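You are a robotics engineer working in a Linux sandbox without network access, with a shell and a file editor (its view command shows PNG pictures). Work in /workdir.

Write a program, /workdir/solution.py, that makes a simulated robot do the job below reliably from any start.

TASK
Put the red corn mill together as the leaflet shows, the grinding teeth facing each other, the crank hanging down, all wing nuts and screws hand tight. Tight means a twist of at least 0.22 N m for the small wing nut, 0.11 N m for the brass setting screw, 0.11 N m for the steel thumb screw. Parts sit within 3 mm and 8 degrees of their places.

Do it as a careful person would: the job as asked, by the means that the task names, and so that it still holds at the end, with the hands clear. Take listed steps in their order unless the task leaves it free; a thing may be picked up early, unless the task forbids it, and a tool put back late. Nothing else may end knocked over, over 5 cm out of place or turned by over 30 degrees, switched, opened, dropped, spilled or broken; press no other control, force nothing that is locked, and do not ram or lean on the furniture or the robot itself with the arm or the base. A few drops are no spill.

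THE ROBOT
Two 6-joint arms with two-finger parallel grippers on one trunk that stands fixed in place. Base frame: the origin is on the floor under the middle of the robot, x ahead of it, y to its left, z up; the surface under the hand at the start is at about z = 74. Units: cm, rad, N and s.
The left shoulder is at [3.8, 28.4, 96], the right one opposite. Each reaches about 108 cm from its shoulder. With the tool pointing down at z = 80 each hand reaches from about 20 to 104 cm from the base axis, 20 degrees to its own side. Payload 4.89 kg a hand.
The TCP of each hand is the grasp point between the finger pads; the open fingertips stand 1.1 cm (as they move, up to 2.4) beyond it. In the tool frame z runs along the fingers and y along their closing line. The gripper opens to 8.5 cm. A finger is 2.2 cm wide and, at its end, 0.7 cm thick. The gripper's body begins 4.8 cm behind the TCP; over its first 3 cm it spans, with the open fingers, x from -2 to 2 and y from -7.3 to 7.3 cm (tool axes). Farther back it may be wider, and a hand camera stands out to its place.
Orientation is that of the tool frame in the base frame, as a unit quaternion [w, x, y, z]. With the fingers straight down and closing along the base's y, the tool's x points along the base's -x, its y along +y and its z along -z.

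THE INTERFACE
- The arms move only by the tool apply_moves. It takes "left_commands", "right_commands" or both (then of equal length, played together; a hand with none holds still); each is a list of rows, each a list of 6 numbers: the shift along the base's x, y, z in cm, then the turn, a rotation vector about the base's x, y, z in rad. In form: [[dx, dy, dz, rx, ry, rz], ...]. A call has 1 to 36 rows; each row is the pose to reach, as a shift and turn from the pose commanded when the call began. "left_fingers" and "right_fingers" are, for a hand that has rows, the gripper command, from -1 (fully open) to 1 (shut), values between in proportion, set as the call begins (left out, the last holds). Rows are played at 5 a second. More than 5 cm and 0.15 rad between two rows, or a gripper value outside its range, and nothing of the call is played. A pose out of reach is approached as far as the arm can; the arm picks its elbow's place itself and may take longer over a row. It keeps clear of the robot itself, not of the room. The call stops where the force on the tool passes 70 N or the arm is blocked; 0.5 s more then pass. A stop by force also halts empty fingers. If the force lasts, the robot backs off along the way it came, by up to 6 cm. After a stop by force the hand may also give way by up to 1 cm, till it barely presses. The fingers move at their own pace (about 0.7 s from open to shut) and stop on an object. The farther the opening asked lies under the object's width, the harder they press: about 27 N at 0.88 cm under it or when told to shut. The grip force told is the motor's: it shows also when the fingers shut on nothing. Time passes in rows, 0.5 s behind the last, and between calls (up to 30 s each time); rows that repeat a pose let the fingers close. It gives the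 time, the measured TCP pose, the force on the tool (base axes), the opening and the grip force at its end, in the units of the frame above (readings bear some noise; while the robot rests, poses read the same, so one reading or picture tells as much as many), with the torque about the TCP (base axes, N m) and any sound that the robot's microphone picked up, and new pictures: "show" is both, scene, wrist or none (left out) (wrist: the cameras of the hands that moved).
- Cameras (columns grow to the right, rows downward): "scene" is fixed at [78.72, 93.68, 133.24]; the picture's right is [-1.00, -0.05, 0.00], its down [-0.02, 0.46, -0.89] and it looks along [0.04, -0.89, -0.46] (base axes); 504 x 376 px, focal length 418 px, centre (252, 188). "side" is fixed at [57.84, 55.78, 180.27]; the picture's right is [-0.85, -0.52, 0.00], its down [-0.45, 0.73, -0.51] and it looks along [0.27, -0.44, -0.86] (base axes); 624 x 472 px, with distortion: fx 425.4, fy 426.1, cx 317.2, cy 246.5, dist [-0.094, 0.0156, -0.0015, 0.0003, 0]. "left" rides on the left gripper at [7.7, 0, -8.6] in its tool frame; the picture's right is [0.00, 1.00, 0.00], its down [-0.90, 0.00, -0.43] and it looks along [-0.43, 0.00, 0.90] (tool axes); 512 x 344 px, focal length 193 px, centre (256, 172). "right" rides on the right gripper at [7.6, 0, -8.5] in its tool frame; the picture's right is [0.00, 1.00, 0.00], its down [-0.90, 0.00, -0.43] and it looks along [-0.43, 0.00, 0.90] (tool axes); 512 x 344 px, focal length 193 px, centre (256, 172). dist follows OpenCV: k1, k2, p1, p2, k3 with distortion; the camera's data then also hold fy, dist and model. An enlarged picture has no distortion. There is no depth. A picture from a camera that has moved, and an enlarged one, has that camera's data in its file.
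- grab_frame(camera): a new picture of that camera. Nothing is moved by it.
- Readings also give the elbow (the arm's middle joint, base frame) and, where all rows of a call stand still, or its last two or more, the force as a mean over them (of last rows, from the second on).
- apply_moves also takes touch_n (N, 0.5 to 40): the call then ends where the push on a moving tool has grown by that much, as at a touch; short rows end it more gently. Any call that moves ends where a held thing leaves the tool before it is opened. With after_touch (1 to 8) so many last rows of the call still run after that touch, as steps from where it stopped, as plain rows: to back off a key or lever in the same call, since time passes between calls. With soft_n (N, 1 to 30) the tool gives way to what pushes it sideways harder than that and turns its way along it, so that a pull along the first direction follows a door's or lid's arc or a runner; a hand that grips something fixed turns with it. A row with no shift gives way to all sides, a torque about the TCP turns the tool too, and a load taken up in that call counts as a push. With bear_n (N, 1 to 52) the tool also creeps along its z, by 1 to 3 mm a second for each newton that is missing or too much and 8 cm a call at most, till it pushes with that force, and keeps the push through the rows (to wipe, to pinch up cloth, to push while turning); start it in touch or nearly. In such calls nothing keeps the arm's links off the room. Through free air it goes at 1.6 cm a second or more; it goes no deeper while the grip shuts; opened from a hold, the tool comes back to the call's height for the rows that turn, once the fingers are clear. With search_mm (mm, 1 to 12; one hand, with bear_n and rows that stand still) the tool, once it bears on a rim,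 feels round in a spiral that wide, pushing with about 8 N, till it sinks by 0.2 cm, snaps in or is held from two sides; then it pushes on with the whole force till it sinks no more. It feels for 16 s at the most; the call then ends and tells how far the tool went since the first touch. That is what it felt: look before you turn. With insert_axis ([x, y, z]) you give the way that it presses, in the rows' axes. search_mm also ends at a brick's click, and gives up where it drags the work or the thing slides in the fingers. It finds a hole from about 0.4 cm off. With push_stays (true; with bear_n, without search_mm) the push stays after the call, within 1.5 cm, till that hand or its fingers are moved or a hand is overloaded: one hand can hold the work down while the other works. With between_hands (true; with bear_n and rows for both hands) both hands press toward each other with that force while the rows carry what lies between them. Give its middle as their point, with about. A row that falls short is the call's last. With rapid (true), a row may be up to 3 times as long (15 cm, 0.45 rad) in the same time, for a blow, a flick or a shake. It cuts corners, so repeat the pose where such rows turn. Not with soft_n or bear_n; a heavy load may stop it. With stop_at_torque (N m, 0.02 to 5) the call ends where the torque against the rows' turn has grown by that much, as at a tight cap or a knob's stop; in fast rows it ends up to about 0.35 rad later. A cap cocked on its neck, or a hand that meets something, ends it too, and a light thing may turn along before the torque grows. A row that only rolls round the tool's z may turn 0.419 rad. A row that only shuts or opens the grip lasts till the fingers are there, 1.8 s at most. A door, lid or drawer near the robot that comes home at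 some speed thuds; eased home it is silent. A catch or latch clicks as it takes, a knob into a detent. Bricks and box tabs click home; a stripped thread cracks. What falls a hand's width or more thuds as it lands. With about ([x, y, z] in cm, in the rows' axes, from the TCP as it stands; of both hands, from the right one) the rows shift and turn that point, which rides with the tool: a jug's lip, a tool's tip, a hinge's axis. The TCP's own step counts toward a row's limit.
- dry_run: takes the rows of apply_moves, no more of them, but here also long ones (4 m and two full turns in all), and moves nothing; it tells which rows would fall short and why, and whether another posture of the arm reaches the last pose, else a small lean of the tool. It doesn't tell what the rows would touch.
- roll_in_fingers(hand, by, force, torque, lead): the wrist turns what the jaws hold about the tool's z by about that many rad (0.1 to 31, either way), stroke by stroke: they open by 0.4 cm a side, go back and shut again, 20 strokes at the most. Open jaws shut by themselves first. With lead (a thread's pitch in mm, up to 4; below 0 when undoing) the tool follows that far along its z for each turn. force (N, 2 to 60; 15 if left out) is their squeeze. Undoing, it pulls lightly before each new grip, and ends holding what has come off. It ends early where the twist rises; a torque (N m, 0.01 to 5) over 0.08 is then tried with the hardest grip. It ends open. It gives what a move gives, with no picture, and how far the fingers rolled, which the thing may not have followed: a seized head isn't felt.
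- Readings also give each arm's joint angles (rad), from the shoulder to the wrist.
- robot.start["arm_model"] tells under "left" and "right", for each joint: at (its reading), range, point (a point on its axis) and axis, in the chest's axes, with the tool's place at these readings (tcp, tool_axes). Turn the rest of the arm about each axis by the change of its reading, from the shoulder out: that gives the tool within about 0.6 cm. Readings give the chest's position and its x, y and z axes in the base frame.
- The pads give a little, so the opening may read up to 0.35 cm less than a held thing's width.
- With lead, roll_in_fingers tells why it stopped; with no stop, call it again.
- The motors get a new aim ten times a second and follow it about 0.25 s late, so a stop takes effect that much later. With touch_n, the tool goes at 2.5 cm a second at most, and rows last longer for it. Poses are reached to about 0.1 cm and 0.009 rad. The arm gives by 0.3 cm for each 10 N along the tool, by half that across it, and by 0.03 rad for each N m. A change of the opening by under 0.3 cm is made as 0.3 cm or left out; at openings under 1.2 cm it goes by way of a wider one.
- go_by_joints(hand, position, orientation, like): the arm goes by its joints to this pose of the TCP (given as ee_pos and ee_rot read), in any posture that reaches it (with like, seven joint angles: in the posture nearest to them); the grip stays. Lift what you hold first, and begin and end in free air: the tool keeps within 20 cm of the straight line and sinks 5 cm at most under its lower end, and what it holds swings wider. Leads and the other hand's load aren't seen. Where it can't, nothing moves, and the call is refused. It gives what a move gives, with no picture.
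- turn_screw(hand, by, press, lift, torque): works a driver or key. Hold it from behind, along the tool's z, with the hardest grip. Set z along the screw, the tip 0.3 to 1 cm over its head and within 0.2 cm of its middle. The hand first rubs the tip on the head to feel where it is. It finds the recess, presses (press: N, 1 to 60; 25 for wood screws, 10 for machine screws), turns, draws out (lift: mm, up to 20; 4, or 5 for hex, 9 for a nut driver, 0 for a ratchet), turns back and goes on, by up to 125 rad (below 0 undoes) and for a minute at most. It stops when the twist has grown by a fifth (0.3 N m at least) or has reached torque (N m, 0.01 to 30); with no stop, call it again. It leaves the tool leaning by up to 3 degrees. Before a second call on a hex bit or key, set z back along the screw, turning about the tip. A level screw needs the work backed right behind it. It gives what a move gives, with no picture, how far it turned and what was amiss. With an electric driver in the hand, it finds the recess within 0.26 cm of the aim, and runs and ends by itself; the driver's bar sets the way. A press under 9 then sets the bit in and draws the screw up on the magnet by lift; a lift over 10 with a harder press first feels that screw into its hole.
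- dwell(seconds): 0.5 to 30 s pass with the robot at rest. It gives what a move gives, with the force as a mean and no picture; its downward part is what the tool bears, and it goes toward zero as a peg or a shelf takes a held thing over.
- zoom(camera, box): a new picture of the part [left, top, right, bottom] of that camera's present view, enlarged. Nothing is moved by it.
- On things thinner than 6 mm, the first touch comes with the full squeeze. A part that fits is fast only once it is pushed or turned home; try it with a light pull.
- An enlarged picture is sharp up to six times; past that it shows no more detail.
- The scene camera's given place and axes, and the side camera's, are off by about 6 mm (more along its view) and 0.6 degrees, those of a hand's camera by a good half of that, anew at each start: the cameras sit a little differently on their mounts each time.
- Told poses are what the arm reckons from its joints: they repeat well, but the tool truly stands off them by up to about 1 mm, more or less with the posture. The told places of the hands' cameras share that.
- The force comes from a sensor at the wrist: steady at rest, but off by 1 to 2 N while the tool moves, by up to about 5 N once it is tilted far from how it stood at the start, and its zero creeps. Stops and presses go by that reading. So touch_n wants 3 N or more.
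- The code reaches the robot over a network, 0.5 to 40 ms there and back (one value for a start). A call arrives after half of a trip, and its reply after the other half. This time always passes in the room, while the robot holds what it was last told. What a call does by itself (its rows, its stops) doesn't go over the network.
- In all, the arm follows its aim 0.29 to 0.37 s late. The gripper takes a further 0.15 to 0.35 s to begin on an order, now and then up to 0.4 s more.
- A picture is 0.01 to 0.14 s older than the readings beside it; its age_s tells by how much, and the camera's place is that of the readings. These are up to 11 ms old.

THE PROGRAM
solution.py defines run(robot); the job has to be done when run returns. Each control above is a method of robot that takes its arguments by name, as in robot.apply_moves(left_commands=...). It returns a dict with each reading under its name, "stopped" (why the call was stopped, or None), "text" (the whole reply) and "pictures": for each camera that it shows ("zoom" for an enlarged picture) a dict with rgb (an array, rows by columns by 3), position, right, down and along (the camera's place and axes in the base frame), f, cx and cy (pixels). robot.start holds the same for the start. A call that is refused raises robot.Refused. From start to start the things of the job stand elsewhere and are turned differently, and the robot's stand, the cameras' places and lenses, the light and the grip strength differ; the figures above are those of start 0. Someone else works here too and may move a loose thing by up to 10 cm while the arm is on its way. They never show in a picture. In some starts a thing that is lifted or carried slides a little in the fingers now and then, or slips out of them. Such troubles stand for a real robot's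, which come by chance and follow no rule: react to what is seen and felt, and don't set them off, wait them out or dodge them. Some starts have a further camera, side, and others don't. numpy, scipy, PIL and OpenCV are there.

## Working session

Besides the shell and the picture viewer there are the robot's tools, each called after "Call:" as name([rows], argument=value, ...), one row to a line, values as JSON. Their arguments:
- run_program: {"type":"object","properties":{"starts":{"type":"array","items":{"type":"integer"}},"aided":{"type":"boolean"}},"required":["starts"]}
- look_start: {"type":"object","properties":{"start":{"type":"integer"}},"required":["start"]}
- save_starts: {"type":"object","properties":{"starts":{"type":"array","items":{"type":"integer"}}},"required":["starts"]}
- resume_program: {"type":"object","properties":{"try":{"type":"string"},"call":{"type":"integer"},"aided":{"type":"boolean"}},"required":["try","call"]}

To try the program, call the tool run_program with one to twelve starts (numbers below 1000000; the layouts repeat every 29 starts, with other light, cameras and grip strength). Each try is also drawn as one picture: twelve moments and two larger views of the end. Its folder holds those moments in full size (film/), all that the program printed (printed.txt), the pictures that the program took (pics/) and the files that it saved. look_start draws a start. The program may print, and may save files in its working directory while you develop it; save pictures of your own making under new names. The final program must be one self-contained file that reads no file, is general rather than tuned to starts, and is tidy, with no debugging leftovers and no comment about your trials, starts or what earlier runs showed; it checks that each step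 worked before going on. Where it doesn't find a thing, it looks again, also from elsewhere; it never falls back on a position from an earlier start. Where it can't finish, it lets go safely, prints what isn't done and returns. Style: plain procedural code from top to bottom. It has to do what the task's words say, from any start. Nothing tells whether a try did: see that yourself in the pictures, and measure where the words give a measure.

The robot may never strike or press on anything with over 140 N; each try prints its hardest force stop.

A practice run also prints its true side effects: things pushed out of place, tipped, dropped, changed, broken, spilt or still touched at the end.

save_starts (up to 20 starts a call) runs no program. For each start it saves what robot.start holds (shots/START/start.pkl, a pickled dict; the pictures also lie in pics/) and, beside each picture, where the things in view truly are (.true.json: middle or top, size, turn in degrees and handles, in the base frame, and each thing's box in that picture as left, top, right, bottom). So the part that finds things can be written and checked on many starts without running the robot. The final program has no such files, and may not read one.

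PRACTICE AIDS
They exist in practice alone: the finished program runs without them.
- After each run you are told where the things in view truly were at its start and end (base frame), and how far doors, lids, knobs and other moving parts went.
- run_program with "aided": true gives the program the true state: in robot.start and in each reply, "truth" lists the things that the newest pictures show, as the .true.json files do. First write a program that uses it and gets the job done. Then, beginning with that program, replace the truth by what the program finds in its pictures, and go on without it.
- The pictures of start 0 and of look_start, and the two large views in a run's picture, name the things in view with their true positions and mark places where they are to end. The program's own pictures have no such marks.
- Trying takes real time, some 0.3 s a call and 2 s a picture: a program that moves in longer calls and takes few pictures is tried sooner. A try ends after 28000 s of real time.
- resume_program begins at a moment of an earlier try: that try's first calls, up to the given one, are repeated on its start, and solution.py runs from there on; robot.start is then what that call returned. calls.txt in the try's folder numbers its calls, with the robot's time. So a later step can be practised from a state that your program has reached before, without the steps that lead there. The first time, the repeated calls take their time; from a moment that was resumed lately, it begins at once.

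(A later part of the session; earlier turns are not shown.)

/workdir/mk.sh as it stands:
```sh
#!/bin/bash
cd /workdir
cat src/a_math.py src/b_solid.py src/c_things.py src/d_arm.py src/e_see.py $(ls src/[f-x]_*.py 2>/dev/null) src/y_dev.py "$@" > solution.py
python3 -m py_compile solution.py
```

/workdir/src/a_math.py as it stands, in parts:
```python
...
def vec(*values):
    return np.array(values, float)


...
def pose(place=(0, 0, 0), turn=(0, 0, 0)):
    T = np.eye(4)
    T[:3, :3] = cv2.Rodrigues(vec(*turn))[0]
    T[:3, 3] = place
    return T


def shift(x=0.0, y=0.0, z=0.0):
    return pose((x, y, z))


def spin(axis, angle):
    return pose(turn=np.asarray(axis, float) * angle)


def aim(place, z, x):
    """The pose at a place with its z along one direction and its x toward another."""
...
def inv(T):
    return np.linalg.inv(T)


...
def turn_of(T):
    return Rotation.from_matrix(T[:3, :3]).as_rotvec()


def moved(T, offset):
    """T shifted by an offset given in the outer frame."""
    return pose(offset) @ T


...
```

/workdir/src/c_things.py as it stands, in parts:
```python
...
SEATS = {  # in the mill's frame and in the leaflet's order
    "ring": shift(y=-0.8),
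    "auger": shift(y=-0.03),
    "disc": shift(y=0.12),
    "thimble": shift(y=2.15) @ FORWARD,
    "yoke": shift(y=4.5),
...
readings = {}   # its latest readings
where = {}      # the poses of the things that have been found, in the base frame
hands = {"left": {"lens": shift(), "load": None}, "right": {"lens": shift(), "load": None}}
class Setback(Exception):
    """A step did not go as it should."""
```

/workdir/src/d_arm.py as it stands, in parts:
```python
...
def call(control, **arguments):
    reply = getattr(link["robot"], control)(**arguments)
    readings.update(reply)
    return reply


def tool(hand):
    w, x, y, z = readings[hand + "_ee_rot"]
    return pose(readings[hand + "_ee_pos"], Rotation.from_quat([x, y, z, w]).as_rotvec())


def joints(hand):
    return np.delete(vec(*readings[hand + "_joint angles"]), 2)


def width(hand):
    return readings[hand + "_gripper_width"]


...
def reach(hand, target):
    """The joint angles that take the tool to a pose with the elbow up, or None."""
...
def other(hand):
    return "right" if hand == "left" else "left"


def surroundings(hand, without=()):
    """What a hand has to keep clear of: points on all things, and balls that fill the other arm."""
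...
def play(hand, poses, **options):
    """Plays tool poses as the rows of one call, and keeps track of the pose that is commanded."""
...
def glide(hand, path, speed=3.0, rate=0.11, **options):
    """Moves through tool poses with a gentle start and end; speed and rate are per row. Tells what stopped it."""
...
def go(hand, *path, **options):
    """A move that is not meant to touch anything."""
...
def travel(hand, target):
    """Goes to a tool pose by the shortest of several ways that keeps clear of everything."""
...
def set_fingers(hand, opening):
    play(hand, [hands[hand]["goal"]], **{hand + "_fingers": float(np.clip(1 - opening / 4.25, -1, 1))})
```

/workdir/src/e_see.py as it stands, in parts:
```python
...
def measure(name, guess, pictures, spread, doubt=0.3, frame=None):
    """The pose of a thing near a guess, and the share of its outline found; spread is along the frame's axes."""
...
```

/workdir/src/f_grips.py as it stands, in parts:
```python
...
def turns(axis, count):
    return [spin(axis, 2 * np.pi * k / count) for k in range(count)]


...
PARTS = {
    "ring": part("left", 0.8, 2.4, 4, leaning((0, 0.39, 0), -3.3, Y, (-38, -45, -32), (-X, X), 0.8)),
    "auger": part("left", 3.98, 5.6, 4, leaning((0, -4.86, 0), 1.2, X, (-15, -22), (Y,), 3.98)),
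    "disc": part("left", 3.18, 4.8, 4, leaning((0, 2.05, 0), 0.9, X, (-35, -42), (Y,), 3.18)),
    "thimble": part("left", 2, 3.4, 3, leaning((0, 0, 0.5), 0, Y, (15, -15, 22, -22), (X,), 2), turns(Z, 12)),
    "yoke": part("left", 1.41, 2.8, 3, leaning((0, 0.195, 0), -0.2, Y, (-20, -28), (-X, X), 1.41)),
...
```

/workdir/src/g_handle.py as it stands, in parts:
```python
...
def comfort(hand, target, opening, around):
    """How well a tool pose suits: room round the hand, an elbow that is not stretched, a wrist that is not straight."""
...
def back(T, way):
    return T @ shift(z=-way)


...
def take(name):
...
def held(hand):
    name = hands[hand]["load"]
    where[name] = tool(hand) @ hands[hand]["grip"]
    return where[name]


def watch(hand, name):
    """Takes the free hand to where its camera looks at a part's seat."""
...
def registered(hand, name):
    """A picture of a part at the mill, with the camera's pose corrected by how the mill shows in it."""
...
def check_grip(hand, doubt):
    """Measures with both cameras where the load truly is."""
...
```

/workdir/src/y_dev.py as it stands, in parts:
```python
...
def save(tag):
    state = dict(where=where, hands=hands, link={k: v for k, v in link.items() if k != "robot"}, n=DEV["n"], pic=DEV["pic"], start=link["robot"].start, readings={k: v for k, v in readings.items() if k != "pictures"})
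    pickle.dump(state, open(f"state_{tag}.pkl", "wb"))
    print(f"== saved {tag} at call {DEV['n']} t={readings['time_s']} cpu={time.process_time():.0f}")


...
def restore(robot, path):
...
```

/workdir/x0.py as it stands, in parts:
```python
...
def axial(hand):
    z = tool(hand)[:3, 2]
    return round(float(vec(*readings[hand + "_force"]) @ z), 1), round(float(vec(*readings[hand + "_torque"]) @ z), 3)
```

```bash
cd /workdir && cat src/e_see.py src/f_grips.py
```

```text
# ---------------------------------------------------------------- looking and measuring

def told_pose(raw):
    return aim(raw["position"], raw["along"], raw["right"])


def camera(hand):
    return tool(hand) @ hands[hand]["mount"] @ hands[hand]["lens"]


def gripper_shape(hand, boxes):
    return shape(*[solid for box in gripper_boxes(width(hand) + 0.1)[:boxes] for solid in mirrored(block(*box), 1)])


def snapshot(hand, points):
    """An enlarged picture of what a hand's camera sees round some points."""
    plain = link["robot"].start["pictures"][hand]
    size = vec(*plain["rgb"].shape[1::-1])
    at = np.clip(pixels({"f": plain["f"], "centre": vec(plain["cx"], plain["cy"])}, apply(inv(camera(hand)), points)),
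                 0, size)
    half = size * np.clip((np.ptp(at, axis=0) / size).max() / 2 + 0.025, 1 / 12, 0.5)
    middle = np.clip((at.min(0) + at.max(0)) / 2, half, size - half)
    raw = call("zoom", camera=hand, box=np.r_[middle - half, middle + half].tolist())["pictures"]["zoom"]
    grippers = [(gripper_shape(h, 7 if h == hand else 10), inv(camera(hand)) @ tool(h)) for h in hands]
    return {**prepared(raw), "hand": hand, "told": told_pose(raw), "grippers": grippers}


def eye(picture):
    return picture["told"] @ hands[picture["hand"]]["lens"]


def points_of(name, T=None):
    return apply(where[name] if T is None else T, SHAPES[name]["points"])


def blockers(picture, name):
    """The fingers and the other things that could hide a part of a thing, with their poses in the camera's frame."""
    view = inv(eye(picture))
    return picture["grippers"] + [(SHAPES[thing], view @ T) for thing, T in where.items() if thing != name]


def adjust(sights, spread, reaches):
    """Finds the parameters with which outlines lie best on the pictures' edges.

    sights(x) gives (picture, name, pose in the camera's frame) for parameters x, which lie within about
    spread of zero. Also gives the share of each outline that was found."""
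    spread = np.maximum(spread, 1e-5)
    x = np.zeros(len(spread))
    for reach_px in reaches:
        matrix, pull, found = np.diag(spread ** -2), -x / spread ** 2, []
        nudged = [sights(x + 1e-4 * step) for step in np.eye(len(x))]
        for k, (picture, name, seen) in enumerate(sights(x)):
            points, directions = outline(picture, SHAPES[name], seen, blockers(picture, name))
            if len(points) < 12:
                found.append(np.zeros(0))
                continue
            at, normal = edge_frames(picture, seen, points, directions)
            offset, strength = edge_offsets(picture, at, normal, reach_px)
            slopes = np.stack([((pixels(picture, apply(sight[k][2], points)) - at) * normal).sum(1)
                               for sight in nudged], 1) / 1e-4
            weight = strength ** 2 / (strength ** 2 + 16) / (1 + (2.5 * offset / reach_px) ** 2) ** 2 / 4
            matrix += slopes.T @ (slopes * weight[:, None])
            pull += slopes.T @ (weight * offset)
            found.append((np.abs(offset) < 1.3) & (strength > 2))
        x = x + np.linalg.solve(matrix, pull)
    return x, [float(f.mean()) if len(f) else 0.0 for f in found]


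def nudge(x):
    return pose(x[:3], x[3:])


def narrowing(picture, T, doubt):
    """Search widths in pixels, from one that covers a doubt in cm down to the finest."""
    first = np.clip(doubt * picture["f"] / distance(eye(picture), T), 4, 40)
    return np.r_[np.geomspace(first, 2.5, int(2 + 2.5 * np.log(first))), 2, 2]


def measure(name, guess, pictures, spread, doubt=0.3, frame=None):
    """The pose of a thing near a guess, and the share of its outline found; spread is along the frame's axes."""
    frame = guess if frame is None else frame

    def placed(x):
        return frame @ nudge(x) @ inv(frame) @ guess

    x, found = adjust(lambda x: [(p, name, inv(eye(p)) @ placed(x)) for p in pictures], vec(*spread),
                      narrowing(pictures[-1], guess, doubt))
    note(name, placed(x), guess, found, pictures)
    return placed(x), found


def view_poses(hand, point, direction, away, sides):
    """Tool poses from which the camera sees a point along a direction, above the fingers."""
    lens = hands[hand]["mount"] @ hands[hand]["lens"]
    place = vec(*point) - unit(direction) * away
    return [aim(place, direction, np.cross(direction, side)) @ spin(X, -0.2) @ inv(lens) for side in sides]


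def go_to_any(hand, targets):
    """Travels to the first of some tool poses that is within reach and clear of everything."""
    around = surroundings(hand)
    for target in targets:
        q = reach(hand, target)
        if q is not None and clearance(hand, q, width(hand), around, load_points(hand)) > 1.5:
            try:
                return travel(hand, target)
            except Setback as trouble:
                print(trouble)
    raise Setback(f"the {hand} hand finds no place to look from")


def unhidden(name, place):
    """The share of a thing that no other thing hides from a place."""
    others = [apply(T, SHAPES[thing]["triangles"]) for thing, T in where.items() if thing != name]
    view = inv(aim(place, where[name][:3, 3] - place, X + Y))
    points = points_of(name)
    return 1 - hidden(apply(view, points[::len(points) // 40 + 1]), apply(view, np.concatenate(others)), 0.3).mean()


def look_at(hand, name, across=None):
    """A picture of a thing from where it shows well, if possible across another line of sight."""
    points = points_of(name)
    middle = points.mean(0)
    away = 15 + np.linalg.norm(points - middle, axis=1).max()
    options = []
    for azimuth in np.arange(12) * np.pi / 6:
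        for slope in (0.8, 1.8):
            direction = unit((np.cos(azimuth), np.sin(azimuth), -slope))
            score = 2 * unhidden(name, middle - direction * away) + 0.2 * direction[0]
            options.append((score - (0 if across is None else (direction @ across) ** 2), direction))
    options.sort(key=lambda option: -option[0])
    go_to_any(hand, (T for _, direction in options for T in view_poses(hand, middle, direction, away, [-Z, Z])))
    return snapshot(hand, points)


def place_mill(T):
    where.update(mill=T, board=T, backdrop=T)
    link["table"] = T[2, 3] - 16.5


def calibrate():
    """Looks at the mill from several sides to find its pose and how the cameras truly sit on the hands."""
    pictures = []
    for hand, side in (("left", 1), ("right", -1)):
        mill = where["mill"]
        body = points_of("mill")
        body = body[body[:, 2] > mill[2, 3] - 4]
        for direction, up in (((0.8, -0.5, -0.8), (0, -1, 0)), ((0.1, -0.35, -1), (-1, 0, 0)),
                              ((0.25, -1, -0.55), (0, 1, 0)), ((0.5, -0.7, -0.45), (0, 0, 1))):
            direction, up = vec(*direction) * (1, side, 1), vec(*up) * (1, side, 1)
            go_to_any(hand, [T for away in (24, 28, 33)
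                             for T in view_poses(hand, apply(mill, (0, -4, 1)), direction, away, [up, Z, -X])])
            pictures.append(snapshot(hand, body))
            if len(pictures) == 1:
                place_mill(measure("mill", mill, pictures, (1, 1, 0.3, 0.01, 0.01, 0.05), 1.5)[0])
        park(hand)
    mill = where["mill"]

    def sights(x):
        lenses = {"left": nudge(x[6:12]), "right": nudge(x[12:18])}
        return [(p, "mill", inv(moved(p["told"], sag) @ lenses[p["hand"]]) @ mill @ nudge(x[:6]))
                for p, sag in zip(pictures, x[18:].reshape(-1, 3))]

    spread = np.r_[np.tile(vec(0.5, 0.5, 0.5, 0.01, 0.01, 0.01), 3), np.full(3 * len(pictures), 0.04)]
    x, found = adjust(sights, spread, narrowing(pictures[0], mill, 1.5))
    hands["left"]["lens"], hands["right"]["lens"] = nudge(x[6:12]), nudge(x[12:18])
    place_mill(mill @ nudge(x[:6]))
    note("mill", where["mill"], mill, found, pictures); print(x[6:18].reshape(2, 6), x[18:].reshape(-1, 3).T)


def park(hand):
    side = 1 if hand == "left" else -1
    target = aim((52, 30 * side, link["table"] + 38), -Z, -X)
    if distance(tool(hand), target) > 1:
        travel(hand, target)


# ---------------------------------------------------------------- how each part is taken

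def pinch(point, depth, toward, side, thickness):
    """A tool pose with the fingertips at a depth beyond a point; side is where the camera goes."""
    return aim(vec(*point) + unit(toward) * (depth - fingertip(thickness)), toward, side)


def leaning(point, depth, axis, degrees, sides, thickness):
    """Grips from above that lean about an axis."""
    return [pinch(point, depth, apply(spin(axis, np.radians(d)), -Z), side, thickness) for d in degrees for side in sides]


def turns(axis, count):
    return [spin(axis, 2 * np.pi * k / count) for k in range(count)]


def part(hand, thickness, opening, lift, grips, alike=(shift(),)):
    """thickness is what the fingers hold; alike lists the turns that leave the part looking the same."""
    return {"hand": hand, "thickness": thickness, "opening": opening, "lift": lift, "grips": grips, "alike": alike}


PARTS = {
    "ring": part("left", 0.8, 2.4, 4, leaning((0, 0.39, 0), -3.3, Y, (-38, -45, -32), (-X, X), 0.8)),
    "auger": part("left", 3.98, 5.6, 4, leaning((0, -4.86, 0), 1.2, X, (-15, -22), (Y,), 3.98)),
    "disc": part("left", 3.18, 4.8, 4, leaning((0, 2.05, 0), 0.9, X, (-35, -42), (Y,), 3.18)),
    "thimble": part("left", 2, 3.4, 3, leaning((0, 0, 0.5), 0, Y, (15, -15, 22, -22), (X,), 2), turns(Z, 12)),
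    "yoke": part("left", 1.41, 2.8, 3, leaning((0, 0.195, 0), -0.2, Y, (-20, -28), (-X, X), 1.41)),
    "first wing nut": part("left", 0.45, 2.4, 3, [pinch((0, 0, 1.15), 0, -Z, X, 0.45)], turns(Z, 2)),
    "second wing nut": part("left", 0.45, 2.4, 3, [pinch((0, 0, 1.15), 0, -Z, X, 0.45)], turns(Z, 2)),
    "setting screw": part("left", 0.56, 2.4, 4, [pinch((0, 0, 2.6), 0, -Z, X, 0.56)], turns(Z, 2)),
    "collar": part("right", 2.78, 4, 3, leaning((0, 0, 0.3), 0, Y, (8, -8), (X,), 2.78), turns(Z, 12)),
    "crank": part("right", 0.8, 2.6, 4, leaning((0, 0, -5), 0.7, Y, (-60, -66), (-Z,), 0.8)),
    "thumb screw": part("right", 0.56, 2.4, 4, [pinch((0, 0, 2.6), 0, -Z, X, 0.56)], turns(Z, 2)),
    "guard": part("left", 0.98, 2.6, 4, leaning((0, 2.4, 1.4), 0, X, (-20, -28), (Y,), 0.98)),
    "hopper": part("right", 0.31, 2.4, 4, leaning((0, 6, 9.3), 0, X, (0,), (X, -X), 0.31), turns(Z, 24)),
    "cover": part("right", 2.5, 4.4, 3, leaning((0, 0, 2.5), 0, Y, (35, -35, 42, -42), (X,), 2.5), turns(Z, 24)),
}
```

```bash
cd /workdir && cat src/g_handle.py src/y_dev.py x0.py x1.py ol.py p.sh
```

```text
# ---------------------------------------------------------------- taking, carrying and putting on

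def comfort(hand, target, opening, around):
    """How well a tool pose suits: room round the hand, an elbow that is not stretched, a wrist that is not straight."""
    q = reach(hand, target)
    if q is None:
        return -np.inf
    gap = clearance(hand, q, opening, around)
    return min(gap, 0.2) * 10 + min(gap, 1) + min(q[2], 0.8) + 2 * min(q[4], 0.2) - max(abs(q[5]) - 2.5, 0)


def back(T, way):
    return T @ shift(z=-way)


def best_grasp(name):
    """The tool pose that suits best for taking a part, and the turn of the part that it counts on."""
    info = PARTS[name]
    hand, around = info["hand"], surroundings(info["hand"], [name])
    options = []
    for rank, grip in enumerate(info["grips"]):
        for alike in info["alike"]:
            T = where[name] @ alike @ grip
            score = min(comfort(hand, back(T, way), info["opening"], around) for way in (0, 2, 5))
            options.append((score - 0.1 * rank, rank, T, alike))
    score, rank, T, alike = max(options, key=lambda option: option[0])
    print(f"  grasp {name}: rank {rank} score {score:.2f}")
    if score < 0.5:
        raise Setback(f"there is no room to take the {name}")
    return T, alike


def take(name):
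    info = PARTS[name]
    hand = info["hand"]
    park(other(hand))
    set_fingers(hand, info["opening"])
    grasp, alike = best_grasp(name)
    grip = inv(where[name]) @ grasp
    pictures = [look_at(hand, name, unit(where[name][:3, 3] - (back(grasp, 5) @ hands[hand]["mount"])[:3, 3]))]
    spread = (0.3, 0.3, 0.05, 0.01, 0.01, 0.05)
    where[name], found = measure(name, where[name], pictures, spread, 0.5, pose(where[name][:3, 3]))
    travel(hand, back(where[name] @ grip, 5))
    pictures.append(snapshot(hand, points_of(name)))
    where[name], found = measure(name, where[name], pictures, spread, 0.3, pose(where[name][:3, 3]))
    grasp = where[name] @ grip
    go(hand, back(grasp, 2.5), grasp, speed=1.2)
    set_fingers(hand, 0)
    if abs(width(hand) - info["thickness"]) > 0.45:
        raise Setback(f"the {name} is not between the fingers")
    hands[hand].update(load=name, grip=inv(tool(hand)) @ where[name] @ alike)
    go(hand, moved(grasp, info["lift"] * Z), speed=1)


def held(hand):
    name = hands[hand]["load"]
    where[name] = tool(hand) @ hands[hand]["grip"]
    return where[name]


def watch(hand, name):
    """Takes the free hand to where its camera looks at a part's seat."""
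    seat = (where["mill"] @ SEATS[name])[:3, 3]
    side = 1 if hand == "right" else -1
    go_to_any(hand, (T for direction in ((0.15, 0.35, -1), (0.4, 0.45, -1), (0.7, 0.6, -1)) for away in (25, 29)
                     for T in view_poses(hand, seat + 2 * side * Y, vec(*direction) * (1, side, 1), away,
                                         [side * Y, -X, X])))


def registered(hand, name):
    """A picture of a part at the mill, with the camera's pose corrected by how the mill shows in it."""
    seat = where["mill"] @ SEATS[name]
    body = points_of("mill")
    gaps = np.linalg.norm(body - seat[:3, 3], axis=1)
    picture = snapshot(hand, np.r_[points_of(name), body[gaps < gaps.min() + 3.5]])
    mill, found = measure("mill", where["mill"], [picture], (0.06, 0.06, 0.06, 0.001, 0.001, 0.001), 0.25, seat)
    picture["told"] = where["mill"] @ inv(mill) @ picture["told"]
    return picture


def check_grip(hand, doubt):
    """Measures with both cameras where the load truly is."""
    name = hands[hand]["load"]
    held(hand)
    pictures = [registered(other(hand), name), registered(hand, name)]
    where[name], found = measure(name, where[name], pictures, (0.3, 0.15, 0.3, 0.02, 0.08, 0.02), doubt,
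                                 tool(hand) @ shift(z=1.5))
    hands[hand]["grip"] = inv(tool(hand)) @ where[name]


def line_up(name, out, standoff):
    """Brings the held part before its seat. Gives the tool's pose with the part seated."""
    info = PARTS[name]
    hand = info["hand"]
    out = where["mill"][:3, :3] @ out
    around = surroundings(hand)
    seat = max((where["mill"] @ SEATS[name] @ alike for alike in info["alike"]), key=lambda seat: min(
        comfort(hand, moved(seat @ inv(hands[hand]["grip"]), out * way), width(hand), around) for way in (1, standoff)))
    travel(hand, moved(seat @ inv(hands[hand]["grip"]), out * (standoff + 1)))
    watch(other(hand), name)
    for doubt in (0.6, 0.2):
        check_grip(hand, doubt)
        home = seat @ inv(where[name]) @ hands[hand]["goal"]
        go(hand, moved(home, out * standoff), speed=1)
    return home


def short_of(hand, home, out):
    return float((tool(hand) - home)[:3, 3] @ out)


def let_go(hand, opening, way=5):
    held(hand)
    glide(hand, [tool(hand)])
    set_fingers(hand, opening)
    hands[hand]["load"] = None
    go(hand, back(tool(hand), way), speed=1.5)


# ---------------------------------------------------------------- development aids
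import pickle, time, traceback, base64, os
np.set_printoptions(precision=3, suppress=True, linewidth=200)
DEV = {"n": 0, "pic": 0, "truth": {}, "verbose": False}
_call = call


def call(control, **arguments):
    reply = _call(control, **arguments)
    DEV["n"] += 1
    for t in reply.get("truth") or []:
        DEV["truth"].setdefault(t["name"], []).append(t)
    if reply.get("stopped") or DEV["verbose"] or "heard" in reply["text"] or "sound" in reply["text"]:
        hs = [h for h in hands if h + "_commands" in arguments or arguments.get("hand") == h]
        for h in hs:
            print(f"  #{DEV['n']} t={reply['time_s']:.0f} {h[0]} p", vec(*reply[h + "_ee_pos"]), "F", reply[h + "_force"], "T", reply[h + "_torque"],
                  "w", reply[h + "_gripper_width"], reply[h + "_finger_force"], "|",
                  " ".join(l for l in reply["text"].split("\n") if not l.startswith(("left_", "right_", "left joints allow", "right joints allow", "chest", "time_s", "truth")))[:300])
    return reply


def note(name, T, guess, found, pictures):
    d = inv(guess) @ T
    rel = inv(where["mill"]) @ T if "mill" in where else T
    if name in SEATS and distance(rel, SEATS[name]) < 22 and T[2, 3] > 84: tag = f"off seat {(rel - SEATS[name])[:3,3].round(2)} {turn_of(rel @ inv(SEATS[name])).round(3)}"
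    else: tag = "" if name == "mill" and distance(T, guess) < 0.2 and len(pictures) == 1 else f"at {T[:3,3].round(2)}"
    print(f"  #{DEV['n']} fit {name} {tag} moved {(T-guess)[:3,3].round(2)} {angle(T, guess):.3f} found {np.round(found,2)} [{pictures[-1].get('id', DEV['pic'])}]")
    ims = []
    for p in pictures:
        if "canvas" not in p:
            p["canvas"] = p["rgb"][:, :, ::-1].copy(); p["id"] = DEV["pic"]; DEV["pic"] += 1
        seen = inv(eye(p)) @ T
        pts = outline(p, SHAPES[name], seen, blockers(p, name))[0]
        im = p["canvas"]
        for u in pixels(p, apply(seen, pts)) + 0.5:
            im[int(u[1]), int(u[0])] = (0, 255, 0) if name != "mill" else (255, 255, 0)
        cv2.imwrite(f"fit{p['id']:03d}.png", im)


_prepared = prepared
def prepared(raw):
    return {**_prepared(raw), "rgb": np.asarray(raw["rgb"])}


def save(tag):
    state = dict(where=where, hands=hands, link={k: v for k, v in link.items() if k != "robot"}, n=DEV["n"], pic=DEV["pic"], start=link["robot"].start, readings={k: v for k, v in readings.items() if k != "pictures"})
    pickle.dump(state, open(f"state_{tag}.pkl", "wb"))
    print(f"== saved {tag} at call {DEV['n']} t={readings['time_s']} cpu={time.process_time():.0f}")


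class Proxy:
    def __init__(self, robot, start):
        self._r, self.start = robot, start
    def __getattr__(self, k):
        return getattr(self._r, k)


def restore(robot, path):
    state = pickle.load(open(path, "rb"))
    where.update(state["where"]); hands.update(state["hands"]); link.update(state["link"])
    DEV["n"], DEV["pic"] = state["n"], state["pic"] + 100
    link["robot"] = Proxy(robot, state["start"])
    readings.update(state["start"]); readings.update(robot.start)
    if "left_ee_pos" not in robot.start:
        call("dwell", seconds=0.5)
    for h in hands: hands[h].setdefault("goal", tool(h))


def fresh(robot):
    link.update(robot=robot, table=74.0)
    readings.update(robot.start)
    for t in robot.start.get("truth") or []:
        DEV["truth"].setdefault(t["name"], []).append(t)
    for hand in hands:
        hands[hand]["goal"] = tool(hand)
        hands[hand]["mount"] = inv(tool(hand)) @ told_pose(robot.start["pictures"][hand])


def from_truth():
    tr = {k: v for k, v in DEV["truth"].items()}
    def flat(t, z, yaw=0):
        return pose((*t["centre"][:2], z), (0, 0, np.radians(t["yaw"] + yaw)))
    where["ring"] = shift(80.5, 34.5, 79.05); where["disc"] = shift(80.5, 27.6, 79.1)
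    where["auger"] = shift(70.2, 34.35, 77.8) @ spin(Y, 0.096); where["guard"] = shift(70.5, 3.45, 77.05) @ spin(X, -0.047)
    where["setting screw"] = shift(91.5, 24.2, 75.2) @ spin(Z, np.pi / 2); where["thumb screw"] = shift(70.5, -14.5, 75.2) @ spin(Z, np.pi / 2)
    for n in list(where):
        if n + " holder" in SHAPES: where[n + " holder"] = where[n]
    where["thimble"] = flat(tr["brass thrust thimble"][0], 75); where["collar"] = flat(tr["brass shaft collar"][0], 75)
    where["yoke"] = flat(tr["bridge yoke"][0], 76.1, -90) @ shift(y=-0.19)
    where["hopper"] = flat(tr["funnel hopper"][0], 74); where["cover"] = flat(tr["wooden hopper cover"][0], 74)
    where["crank"] = flat(tr["mill crank"][0], 75.4, 90) @ shift(5.5, 3.45, 0) @ spin(Y, np.pi / 2)
    nuts = []
    for t in tr["small wing nut"]:
        if all(np.hypot(*(vec(*t["centre"]) - n["centre"])[:2]) > 1 for n in nuts): nuts.append(t)
    print(nuts)
    for n, t in zip(("first wing nut", "second wing nut"), nuts):
        where[n] = flat(t, 75, 0)


def steps(hand, home, out, ways, force=10):
    DEV["verbose"] = True
    for way in ways:
        s = glide(hand, [moved(home, out * way)], speed=0.3, touch_n=force)
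        print(way, (tool(hand) - home)[:3, 3])
        if s: break
    DEV["verbose"] = False

def seen_now(name):
    where[name] = measure(name, where[name], [registered(h, name) for h in hands], (.2, .2, .2, .03, .03, .03))[0]

def axial(hand):
    z = tool(hand)[:3, 2]
    return round(float(vec(*readings[hand + "_force"]) @ z), 1), round(float(vec(*readings[hand + "_torque"]) @ z), 3)

def run(robot):
    restore(robot, '/workdir/runs/012_start0/state_yoke.pkl')
    hand = "left"; name = "first wing nut"
    hands[hand]["goal"] = tool(hand)
    take(name)
    seat = where["mill"] @ SEATS[name]
    T = aim(seat[:3, 3], (0, -1, -0.03), X) @ shift(z=-3.6)
    travel(hand, back(T, 2.2))
    watch("right", name)
    for doubt in (0.6, 0.2):
        check_grip(hand, doubt)
        T = moved(hands[hand]["goal"], (seat - where[name])[:3, 3])
        go(hand, moved(T, Y * 1.1), speed=1)
    save("nut_up")
    print(axial(hand))
    steps(hand, T, Y, (0.8, 0.6, 0.45), 5)
    save("nut_on")
    G = hands[hand]["goal"]
    for stroke in range(16):
        log = []
        for k in range(4):
            s = play(hand, [G @ spin(Z, (k * 6 + j + 1) * np.pi / 24) for j in range(6)], stop_at_torque=0.15)
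            log.append(axial(hand))
            if s: print(s); break
        print(stroke, log, (tool(hand) - T)[:3, 3], joints(hand)[5], width(hand))
        if s: break
        if stroke == 0: save("nut_stroke0")
        set_fingers(hand, 4.2)
        hands[hand]["load"] = None
        if stroke % 2 == 0:
            where[name] = measure(name, seat @ spin(Z, 0) @ shift(z=0.55 - 0.05 * stroke), [registered("right", name)], (.03, .03, .2, .01, .01, .1))[0]
        G = moved(G, -0.05 * Y)
        play(hand, [G @ spin(Z, np.pi - (j + 1) * np.pi / 8) for j in range(8)])
        set_fingers(hand, 0)
    save("nut_stop")
# offline helpers on the current sources
import glob,json,sys,types,subprocess,os
for f in sorted(glob.glob('/workdir/src/[a-y]_*.py')):
    if 'b_old' not in f: exec(open(f).read())
from mont import mont
def rundir(r): return glob.glob(f'/workdir/runs/{r:03d}_*')[0]
def ostate(r,tag):
    st=pickle.load(open(f'{rundir(r)}/state_{tag}.pkl','rb')); where.clear(); where.update(st['where']); hands.update(st['hands']); link.update(st['link'])
    link['robot']=types.SimpleNamespace(start=st['start']); readings.update(st['start']); readings.update(st.get('readings',{})); return st
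def opic(r,n,hand,w=8.5):
    f=glob.glob(f'{rundir(r)}/pics/{n:03d}_*.png')[0]
    raw=json.load(open(f[:-4]+'.json')); raw['rgb']=cv2.imread(f)[:,:,::-1].copy()
    boxes = gripper_boxes(w + 0.1)[:7]
    fingers = shape(*[solid for box in boxes for solid in mirrored(block(*box), 1)])
    return {**prepared(raw), "hand": hand, "told": told_pose(raw),"grippers": [(fingers, inv(hands[hand]["mount"] @ hands[hand]["lens"]))],'age':raw.get('age_s')}
os.makedirs('/workdir/v/o',exist_ok=True); os.chdir('/workdir/v/o')
#!/bin/bash
# prints of a run without the mill's registrations
grep -v "fit mill  moved" /workdir/runs/$(printf %03d $1)_*/printed.txt | sed 's/| None | *$//; s/  */ /g' | cut -c1-${2:-200}
```

View /workdir/start0/pics/000_scene.png

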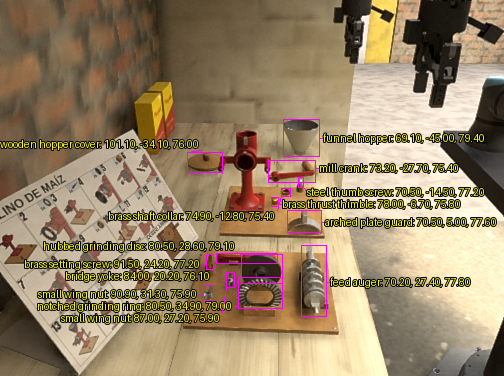

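View /workdir/start0/pics/000_side.png

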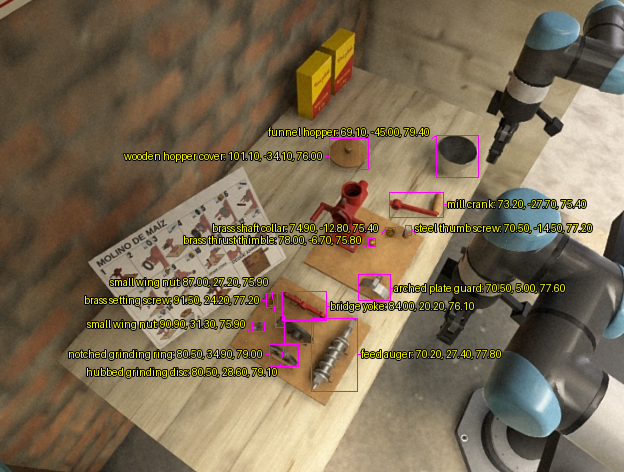

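```bash
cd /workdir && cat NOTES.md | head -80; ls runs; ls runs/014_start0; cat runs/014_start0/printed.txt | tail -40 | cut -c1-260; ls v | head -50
```

```text
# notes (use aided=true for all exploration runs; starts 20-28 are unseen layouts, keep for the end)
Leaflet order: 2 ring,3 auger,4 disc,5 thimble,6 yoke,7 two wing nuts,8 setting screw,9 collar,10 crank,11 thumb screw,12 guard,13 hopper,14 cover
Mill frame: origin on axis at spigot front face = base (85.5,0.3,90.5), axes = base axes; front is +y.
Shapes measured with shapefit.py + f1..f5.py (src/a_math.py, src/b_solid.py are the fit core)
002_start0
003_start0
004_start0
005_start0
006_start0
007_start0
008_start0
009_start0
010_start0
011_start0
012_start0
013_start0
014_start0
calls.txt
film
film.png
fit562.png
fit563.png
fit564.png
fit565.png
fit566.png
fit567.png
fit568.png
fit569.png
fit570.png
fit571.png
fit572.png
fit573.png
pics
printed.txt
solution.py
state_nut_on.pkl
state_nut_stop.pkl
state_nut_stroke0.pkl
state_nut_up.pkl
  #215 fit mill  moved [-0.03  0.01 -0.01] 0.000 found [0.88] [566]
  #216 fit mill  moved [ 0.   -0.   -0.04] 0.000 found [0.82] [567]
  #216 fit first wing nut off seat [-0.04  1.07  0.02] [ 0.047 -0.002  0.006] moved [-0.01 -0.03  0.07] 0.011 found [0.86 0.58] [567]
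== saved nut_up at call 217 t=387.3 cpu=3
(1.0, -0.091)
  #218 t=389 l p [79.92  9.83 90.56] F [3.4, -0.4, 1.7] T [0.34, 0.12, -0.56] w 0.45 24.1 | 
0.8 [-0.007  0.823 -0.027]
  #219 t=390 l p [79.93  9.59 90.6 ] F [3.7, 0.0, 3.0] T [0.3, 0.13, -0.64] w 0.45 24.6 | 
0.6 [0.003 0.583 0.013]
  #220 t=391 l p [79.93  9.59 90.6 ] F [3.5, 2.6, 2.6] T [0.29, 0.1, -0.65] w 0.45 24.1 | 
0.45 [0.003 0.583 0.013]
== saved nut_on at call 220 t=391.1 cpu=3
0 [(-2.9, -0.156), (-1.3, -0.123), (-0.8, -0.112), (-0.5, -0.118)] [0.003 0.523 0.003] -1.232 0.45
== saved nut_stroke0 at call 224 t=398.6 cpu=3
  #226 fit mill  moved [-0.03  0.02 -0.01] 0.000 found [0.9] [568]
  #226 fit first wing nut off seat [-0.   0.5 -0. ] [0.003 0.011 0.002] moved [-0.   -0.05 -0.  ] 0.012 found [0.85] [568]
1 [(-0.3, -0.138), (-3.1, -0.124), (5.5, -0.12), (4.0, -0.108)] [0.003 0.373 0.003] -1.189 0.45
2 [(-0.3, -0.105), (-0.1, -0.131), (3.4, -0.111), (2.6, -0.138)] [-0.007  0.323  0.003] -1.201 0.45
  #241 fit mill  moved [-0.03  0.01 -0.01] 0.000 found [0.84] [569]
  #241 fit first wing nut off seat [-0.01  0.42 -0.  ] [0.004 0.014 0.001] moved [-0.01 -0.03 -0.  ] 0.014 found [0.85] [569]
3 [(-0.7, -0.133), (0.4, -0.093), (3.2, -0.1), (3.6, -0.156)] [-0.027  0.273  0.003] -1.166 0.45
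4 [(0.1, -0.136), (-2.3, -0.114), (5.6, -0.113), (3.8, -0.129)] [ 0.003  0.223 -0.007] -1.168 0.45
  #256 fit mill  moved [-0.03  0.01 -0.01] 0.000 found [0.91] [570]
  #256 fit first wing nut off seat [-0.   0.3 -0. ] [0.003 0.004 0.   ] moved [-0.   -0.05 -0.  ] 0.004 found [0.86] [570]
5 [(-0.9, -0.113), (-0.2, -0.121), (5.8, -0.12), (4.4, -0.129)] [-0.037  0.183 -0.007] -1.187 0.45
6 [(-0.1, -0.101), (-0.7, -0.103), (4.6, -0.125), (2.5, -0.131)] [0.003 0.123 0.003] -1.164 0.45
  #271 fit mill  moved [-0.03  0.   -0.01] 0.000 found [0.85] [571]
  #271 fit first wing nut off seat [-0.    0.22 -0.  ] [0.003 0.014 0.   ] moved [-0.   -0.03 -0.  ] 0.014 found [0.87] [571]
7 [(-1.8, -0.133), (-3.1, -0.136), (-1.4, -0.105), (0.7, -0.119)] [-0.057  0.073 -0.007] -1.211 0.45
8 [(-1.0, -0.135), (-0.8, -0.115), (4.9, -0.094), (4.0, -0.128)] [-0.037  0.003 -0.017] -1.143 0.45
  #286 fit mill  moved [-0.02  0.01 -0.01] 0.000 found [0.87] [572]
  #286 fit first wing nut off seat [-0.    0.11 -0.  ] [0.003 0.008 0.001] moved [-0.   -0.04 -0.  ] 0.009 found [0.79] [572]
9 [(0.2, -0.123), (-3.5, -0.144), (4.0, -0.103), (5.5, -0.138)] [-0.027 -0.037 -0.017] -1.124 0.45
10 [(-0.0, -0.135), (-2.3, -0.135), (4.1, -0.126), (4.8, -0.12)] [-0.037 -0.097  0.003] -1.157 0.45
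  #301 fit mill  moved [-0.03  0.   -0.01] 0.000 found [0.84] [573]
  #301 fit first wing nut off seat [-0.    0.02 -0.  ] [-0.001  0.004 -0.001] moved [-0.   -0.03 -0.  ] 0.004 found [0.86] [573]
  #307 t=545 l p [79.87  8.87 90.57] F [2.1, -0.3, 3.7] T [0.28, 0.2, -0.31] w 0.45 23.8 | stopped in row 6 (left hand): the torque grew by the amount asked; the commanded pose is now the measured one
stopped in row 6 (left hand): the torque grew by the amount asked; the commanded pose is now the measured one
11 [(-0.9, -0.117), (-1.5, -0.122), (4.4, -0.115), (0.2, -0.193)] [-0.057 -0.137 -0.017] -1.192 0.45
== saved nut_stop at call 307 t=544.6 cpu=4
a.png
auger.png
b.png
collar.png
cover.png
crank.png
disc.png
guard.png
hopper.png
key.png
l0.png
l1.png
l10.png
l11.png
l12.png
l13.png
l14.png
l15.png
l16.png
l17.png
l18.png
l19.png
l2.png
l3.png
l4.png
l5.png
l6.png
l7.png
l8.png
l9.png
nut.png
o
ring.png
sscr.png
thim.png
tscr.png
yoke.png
```

```bash
cd /workdir && cat > x1.py <<'EOF'

def run(robot):
    restore(robot, '/workdir/runs/014_start0/state_nut_stop.pkl')
    hand = "left"
    G = hands[hand]["goal"] = tool(hand)
    def show(tag):
        r = call("dwell", seconds=1.0)
        print(tag, axial(hand), round(joints(hand)[5], 3), width(hand), r["left_torque"], r["text"].split("\n")[-1][:80])
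    show("start")
    for a in (-0.05, -0.1, -0.05, 0, 0.03, 0.06, 0.09, 0.12, 0.15, 0.18, 0.21, 0.24, 0.27, 0.3, 0.35, 0.4, 0.45, 0.5, 0.6):
        s = play(hand, [G @ spin(Z, a)] * 2)
        print("   ", axial(hand), s)
        show(a)
        if abs(axial(hand)[1] + 0.12) > 0.6: break
    print(readings["text"])
EOF
./mk.sh x0.py x1.py
```

```text
(no output)
```

Call:
resume_program(try="014_start0", call=307, aided=true)

```text
start 0: the program ran to its end; ended at 595 s after 39 calls; force stops 0; side effects: pm nut is still touched; picture: runs/015_start0/film.png
truly, at the start (base frame, cm): notched grinding ring middle [80.5, 34.9, 79.0], turned 90.0 degrees; feed auger middle [70.2, 27.4, 77.8], turned 0.0 degrees; hubbed grinding disc middle [80.5, 28.6, 79.1], turned 90.0 degrees; brass thrust thimble middle [78.0, -6.7, 75.8], turned -76.0 degrees; bridge yoke middle [84.0, 20.2, 76.1], turned 91.0 degrees; brass shaft collar middle [74.9, -12.8, 75.4], turned -56.0 degrees; mill crank middle [73.2, -27.7, 75.4], turned -76.0 degrees; arched plate guard middle [70.5, 5.0, 77.6], turned -90.0 degrees; funnel hopper middle [69.1, -45.0, 79.4], turned -95.0 degrees; wooden hopper cover middle [101.1, -34.1, 76.0], turned -60.0 degrees; small wing nut middle [87.0, 27.2, 75.9], turned -93.0 degrees; small wing nut middle [90.9, 31.3, 75.9], turned -108.0 degrees; brass setting screw middle [91.5, 24.2, 77.2], turned -90.0 degrees; steel thumb screw middle [70.5, -14.5, 77.2], turned -90.0 degrees
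truly, at the end (base frame, cm): notched grinding ring middle [85.5, -0.1, 90.4], turned 4.0 degrees; feed auger middle [85.5, -6.6, 90.4], turned 175.0 degrees; hubbed grinding disc middle [85.6, 1.4, 90.4], turned 176.0 degrees; brass thrust thimble middle [85.5, 3.3, 90.4], turned 0.0 degrees; bridge yoke middle [85.5, 5.0, 90.4], turned -179.0 degrees; brass shaft collar middle [74.9, -12.8, 75.4], turned -56.0 degrees; mill crank middle [73.2, -27.7, 75.4], turned -76.0 degrees; arched plate guard middle [70.5, 5.0, 77.6], turned -90.0 degrees; funnel hopper middle [69.1, -45.0, 79.4], turned -95.0 degrees; wooden hopper cover middle [101.1, -34.1, 76.0], turned -60.0 degrees; small wing nut middle [79.9, 6.2, 90.5], turned 180.0 degrees; small wing nut middle [90.9, 31.3, 75.9], turned -108.0 degrees; brass setting screw middle [91.5, 24.2, 77.2], turned -90.0 degrees; steel thumb screw middle [70.5, -14.5, 77.2], turned -90.0 degrees; corn mill leaflet middle [112.0, 26.9, 87.3], turned -108.0 degrees
.33, 0.31, -0.67] chest axes: [[1.0, 0.0, 0.0], [0.0, 1.0, 0.0], [0.0, 0.0, 1.0]]
    (0.4, -0.42) None
0.12 (0.4, -0.29) -1.232 0.49 [0.31, 0.3, -0.32] chest axes: [[1.0, 0.0, 0.0], [0.0, 1.0, 0.0], [0.0, 0.0, 1.0]]
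    (0.5, -0.412) None
0.15 (0.5, -0.362) -1.337 0.49 [0.28, 0.37, -0.32] chest axes: [[1.0, 0.0, 0.0], [0.0, 1.0, 0.0], [0.0, 0.0, 1.0]]
    (0.5, -0.462) None
0.18 (0.5, -0.412) -1.379 0.49 [0.34, 0.43, -0.74] chest axes: [[1.0, 0.0, 0.0], [0.0, 1.0, 0.0], [0.0, 0.0, 1.0]]
    (0.8, -0.502) None
0.21 (0.7, -0.451) -1.386 0.49 [0.31, 0.47, -0.75] chest axes: [[1.0, 0.0, 0.0], [0.0, 1.0, 0.0], [0.0, 0.0, 1.0]]
    (0.3, -0.553) None
0.24 (0.2, -0.471) -1.393 0.49 [0.33, 0.48, -0.33] chest axes: [[1.0, 0.0, 0.0], [0.0, 1.0, 0.0], [0.0, 0.0, 1.0]]
    (0.2, -0.495) None
0.27 (-0.1, -0.49) -1.415 0.49 [0.22, 0.5, -0.34] chest axes: [[1.0, 0.0, 0.0], [0.0, 1.0, 0.0], [0.0, 0.0, 1.0]]
    (2.0, -0.556) None
0.3 (0.9, -0.573) -1.449 0.53 [0.32, 0.59, -0.69] chest axes: [[1.0, 0.0, 0.0], [0.0, 1.0, 0.0], [0.0, 0.0, 1.0]]
    (0.6, -0.601) None
0.35 (0.8, -0.604) -1.546 0.56 [0.35, 0.62, -0.75] chest axes: [[1.0, 0.0, 0.0], [0.0, 1.0, 0.0], [0.0, 0.0, 1.0]]
    (0.2, -0.655) None
0.4 (0.3, -0.598) -1.557 0.59 [0.28, 0.61, -0.46] chest axes: [[1.0, 0.0, 0.0], [0.0, 1.0, 0.0], [0.0, 0.0, 1.0]]
    (0.9, -0.647) None
0.45 (0.3, -0.665) -1.646 0.63 [0.32, 0.68, -0.64] chest axes: [[1.0, 0.0, 0.0], [0.0, 1.0, 0.0], [0.0, 0.0, 1.0]]
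    (0.2, -0.701) None
0.5 (0.8, -0.681) -1.651 0.66 [0.37, 0.7, -0.72] chest axes: [[1.0, 0.0, 0.0], [0.0, 1.0, 0.0], [0.0, 0.0, 1.0]]
    (0.7, -0.674) None
0.6 (0.7, -0.694) -1.77 0.84 [0.39, 0.71, -0.67] chest axes: [[1.0, 0.0, 0.0], [0.0, 1.0, 0.0], [0.0, 0.0, 1.0]]
time_s: 595.5
left_ee_pos: [79.84, 8.88, 90.55]
left_ee_rot: [0.198, 0.199, 0.686, -0.671]
left_force: [4.6, -0.7, 2.0]
left_mean force: [3.58, -0.66, 2.25]
left_torque: [0.39, 0.71, -0.67]
left_gripper_width: 0.84
left_finger_force: 26.6
left_joint angles: [-0.061, 0.981, 0.0, 1.103, 0.885, 0.061, -1.77]
left_elbow: [41.3, 43.4, 119.7]
right_ee_pos: [78.46, -2.21, 101.84]
right_ee_rot: [-0.148, 0.662, 0.69, 0.252]
right_force: [0.3, -0.1, 0.0]
right_mean force: [0.57, 0.15, -0.14]
right_torque: [-0.04, 0.04, 0.0]
right_gripper_width: 8.5
right_finger_force: 0.0
right_joint angles: [0.185, 0.648, 0.0, 1.199, 2.115, 1.033, 1.789]
right_elbow: [31.11, -36.62, 129.92]
chest position: [0.0, -0.0, 96.0]
chest axes: [[1.0, 0.0, 0.0], [0.0, 1.0, 0.0], [0.0, 0.0, 1.0]]
```

```bash
cd /workdir && head -42 runs/015_start0/printed.txt | cut -c1-70; ls runs/015_start0; 
```

```text
start (-0.0, -0.13) -1.189 0.45 [0.27, 0.14, -0.4] chest axes: [[1.0, 
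    (-0.1, -0.012) None
-0.05 (0.4, 0.033) -1.178 0.45 [0.32, -0.02, -0.57] chest axes: [[1.0,
    (-0.8, -0.007) None
-0.1 (-0.2, -0.04) -1.061 0.45 [0.35, 0.05, -0.38] chest axes: [[1.0, 
    (-0.1, -0.19) None
-0.05 (0.7, -0.197) -1.079 0.45 [0.3, 0.21, -0.47] chest axes: [[1.0, 
    (0.2, -0.281) None
0 (0.2, -0.147) -1.168 0.45 [0.3, 0.16, -0.52] chest axes: [[1.0, 0.0,
    (0.1, -0.337) None
0.03 (0.7, -0.311) -1.178 0.45 [0.32, 0.33, -0.68] chest axes: [[1.0, 
    (0.2, -0.278) None
0.06 (0.8, -0.241) -1.211 0.45 [0.32, 0.26, -0.71] chest axes: [[1.0, 
    (0.3, -0.38) None
0.09 (1.0, -0.29) -1.22 0.49 [0.33, 0.31, -0.67] chest axes: [[1.0, 0.
    (0.4, -0.42) None
0.12 (0.4, -0.29) -1.232 0.49 [0.31, 0.3, -0.32] chest axes: [[1.0, 0.
    (0.5, -0.412) None
0.15 (0.5, -0.362) -1.337 0.49 [0.28, 0.37, -0.32] chest axes: [[1.0, 
    (0.5, -0.462) None
0.18 (0.5, -0.412) -1.379 0.49 [0.34, 0.43, -0.74] chest axes: [[1.0, 
    (0.8, -0.502) None
0.21 (0.7, -0.451) -1.386 0.49 [0.31, 0.47, -0.75] chest axes: [[1.0, 
    (0.3, -0.553) None
0.24 (0.2, -0.471) -1.393 0.49 [0.33, 0.48, -0.33] chest axes: [[1.0, 
    (0.2, -0.495) None
0.27 (-0.1, -0.49) -1.415 0.49 [0.22, 0.5, -0.34] chest axes: [[1.0, 0
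    (2.0, -0.556) None
0.3 (0.9, -0.573) -1.449 0.53 [0.32, 0.59, -0.69] chest axes: [[1.0, 0
    (0.6, -0.601) None
0.35 (0.8, -0.604) -1.546 0.56 [0.35, 0.62, -0.75] chest axes: [[1.0, 
    (0.2, -0.655) None
0.4 (0.3, -0.598) -1.557 0.59 [0.28, 0.61, -0.46] chest axes: [[1.0, 0
    (0.9, -0.647) None
0.45 (0.3, -0.665) -1.646 0.63 [0.32, 0.68, -0.64] chest axes: [[1.0, 
    (0.2, -0.701) None
0.5 (0.8, -0.681) -1.651 0.66 [0.37, 0.7, -0.72] chest axes: [[1.0, 0.
    (0.7, -0.674) None
0.6 (0.7, -0.694) -1.77 0.84 [0.39, 0.71, -0.67] chest axes: [[1.0, 0.
time_s: 595.5
left_ee_pos: [79.84, 8.88, 90.55]
left_ee_rot: [0.198, 0.199, 0.686, -0.671]
calls.txt
film
film.png
printed.txt
solution.py
```

```bash
cd /workdir && cat > src/h_screw.py <<'EOF'
# ---------------------------------------------------------------- nuts and screws

def push_on(hand):
    """The force with which the tool pushes along its z."""
    return -float(vec(*readings[hand + "_force"]) @ tool(hand)[:3, 2])


def twist(hand):
    """The torque with which the tool turns about its z."""
    return -float(vec(*readings[hand + "_torque"]) @ tool(hand)[:3, 2])


def roll(hand, by, step, advance=0.0, **options):
    """Rolls the tool about its z in rows of about that step."""
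    start, count = hands[hand]["goal"], int(np.ceil(abs(by) / step - 1e-6))
    return play(hand, [start @ pose((0, 0, advance * k / count), (0, 0, by * k / count))
                       for k in range(1, count + 1)], **options)


def stroke_start(name, opening):
    """The tool's pose on a seated screw from which half a turn and a bit more is easiest."""
    hand = PARTS[name]["hand"]
    seat, around = where["mill"] @ SEATS[name], surroundings(hand, [name])
    options = []
    for dip in (0, 0.03):
        for first in turns(Z, 16):
            start = aim(seat[:3, 3], -seat[:3, 2] - dip * Z, X) @ first @ shift(z=-hands[hand]["grip"][2, 3])
            sweep = [back(start, way) @ spin(Z, a) for way in (0, 3) for a in np.linspace(0, np.pi + 0.5, 9)]
            score = min(comfort(hand, T, opening, around) for T in sweep)
            if np.isfinite(score) and np.abs(np.diff([reach(hand, T)[5] for T in sweep[:9]])).max() < 1:
                options.append((score + 0.2 * start[0, 0] - dip, start))
    print([(round(s, 2), T[:3, 0].round(1), round(reach(hand, T)[5], 2)) for s, T in sorted(options, key=lambda o: -o[0])[:4]])
    if not options:
        raise Setback(f"there is no room to turn the {name}")
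    return max(options, key=lambda option: option[0])[1]
EOF
cat > x1.py <<'EOF'

def screw_try(name, standoff, opening, goal, limit=0.15):
    hand = PARTS[name]["hand"]
    take(name)
    seat = where["mill"] @ SEATS[name]; out = seat[:3, 2]
    T = stroke_start(name, opening)
    travel(hand, back(T, standoff + 1))
    watch(other(hand), name)
    for doubt in (0.6, 0.2):
        check_grip(hand, doubt)
        T = moved(hands[hand]["goal"], (seat - where[name])[:3, 3])
        go(hand, moved(T, out * standoff), speed=1)
    save(name[:3] + "_up")
    f0 = push_on(hand)
    for way in np.arange(standoff - 0.2, -0.3, -0.15):
        s = glide(hand, [moved(T, out * way)], speed=0.3, touch_n=6)
        print(round(way, 2), (tool(hand) - T)[:3, 3], round(push_on(hand) - f0, 1), s)
        if s or push_on(hand) - f0 > 3.5: break
    save(name[:3] + "_on")
    zero = [twist(hand)]
    depth = way
    for stroke in range(45):
        s = roll(hand, np.pi, 0.13, 0.05, stop_at_torque=limit)
        print(stroke, axial(hand), (tool(hand) - T)[:3, 3], joints(hand)[5], width(hand), s)
        if s: break
        if stroke == 0:
            G = hands[hand]["goal"]; f0 = push_on(hand)
            s = glide(hand, [back(G, 0.35)], speed=0.3, touch_n=6)
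            print("pull", (tool(hand) - T)[:3, 3], round(push_on(hand) - f0, 1), s)
            glide(hand, [G @ shift(z=-0.1)], speed=0.3)
        held(hand) if hands[hand]["load"] else None
        set_fingers(hand, opening)
        hands[hand]["load"] = None
        if stroke % 3 == 0:
            where[name] = measure(name, where[name], [registered(other(hand), name)], (.03, .03, .2, .01, .01, .1))[0]
        roll(hand, -np.pi, np.pi / 8)
        set_fingers(hand, 0)
        zero.append(twist(hand))
    save(name[:3] + "_stop")
    print("zero", np.round(zero, 2))
    zero = np.median(zero)
    for k in range(20):
        G = hands[hand]["goal"] @ spin(Z, 0.04)
        play(hand, [G, G])
        print(k, round(twist(hand) - zero, 2), width(hand))
        if twist(hand) - zero > goal: break
    glide(hand, [tool(hand)])
    set_fingers(hand, opening)
    print("after", round(twist(hand) - zero, 2))
    go(hand, back(tool(hand), 4), speed=1.5)
    where[name] = measure(name, seat @ spin(Z, turn_of(inv(seat) @ tool(hand) @ hands[hand]["grip"])[2]), [registered(other(hand), name)], (.03, .03, .2, .01, .01, .1))[0]
    save(name[:3])

def run(robot):
    restore(robot, '/workdir/runs/012_start0/state_yoke.pkl')
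    hands["left"]["goal"] = tool("left")
    screw_try("first wing nut", 1.1, 4.2, 0.38)
    screw_try("second wing nut", 1.1, 4.2, 0.38)
    screw_try("setting screw", 2.1, 4.8, 0.25, 0.1)
EOF
./mk.sh x0.py x1.py
```

```text
(no output)
```

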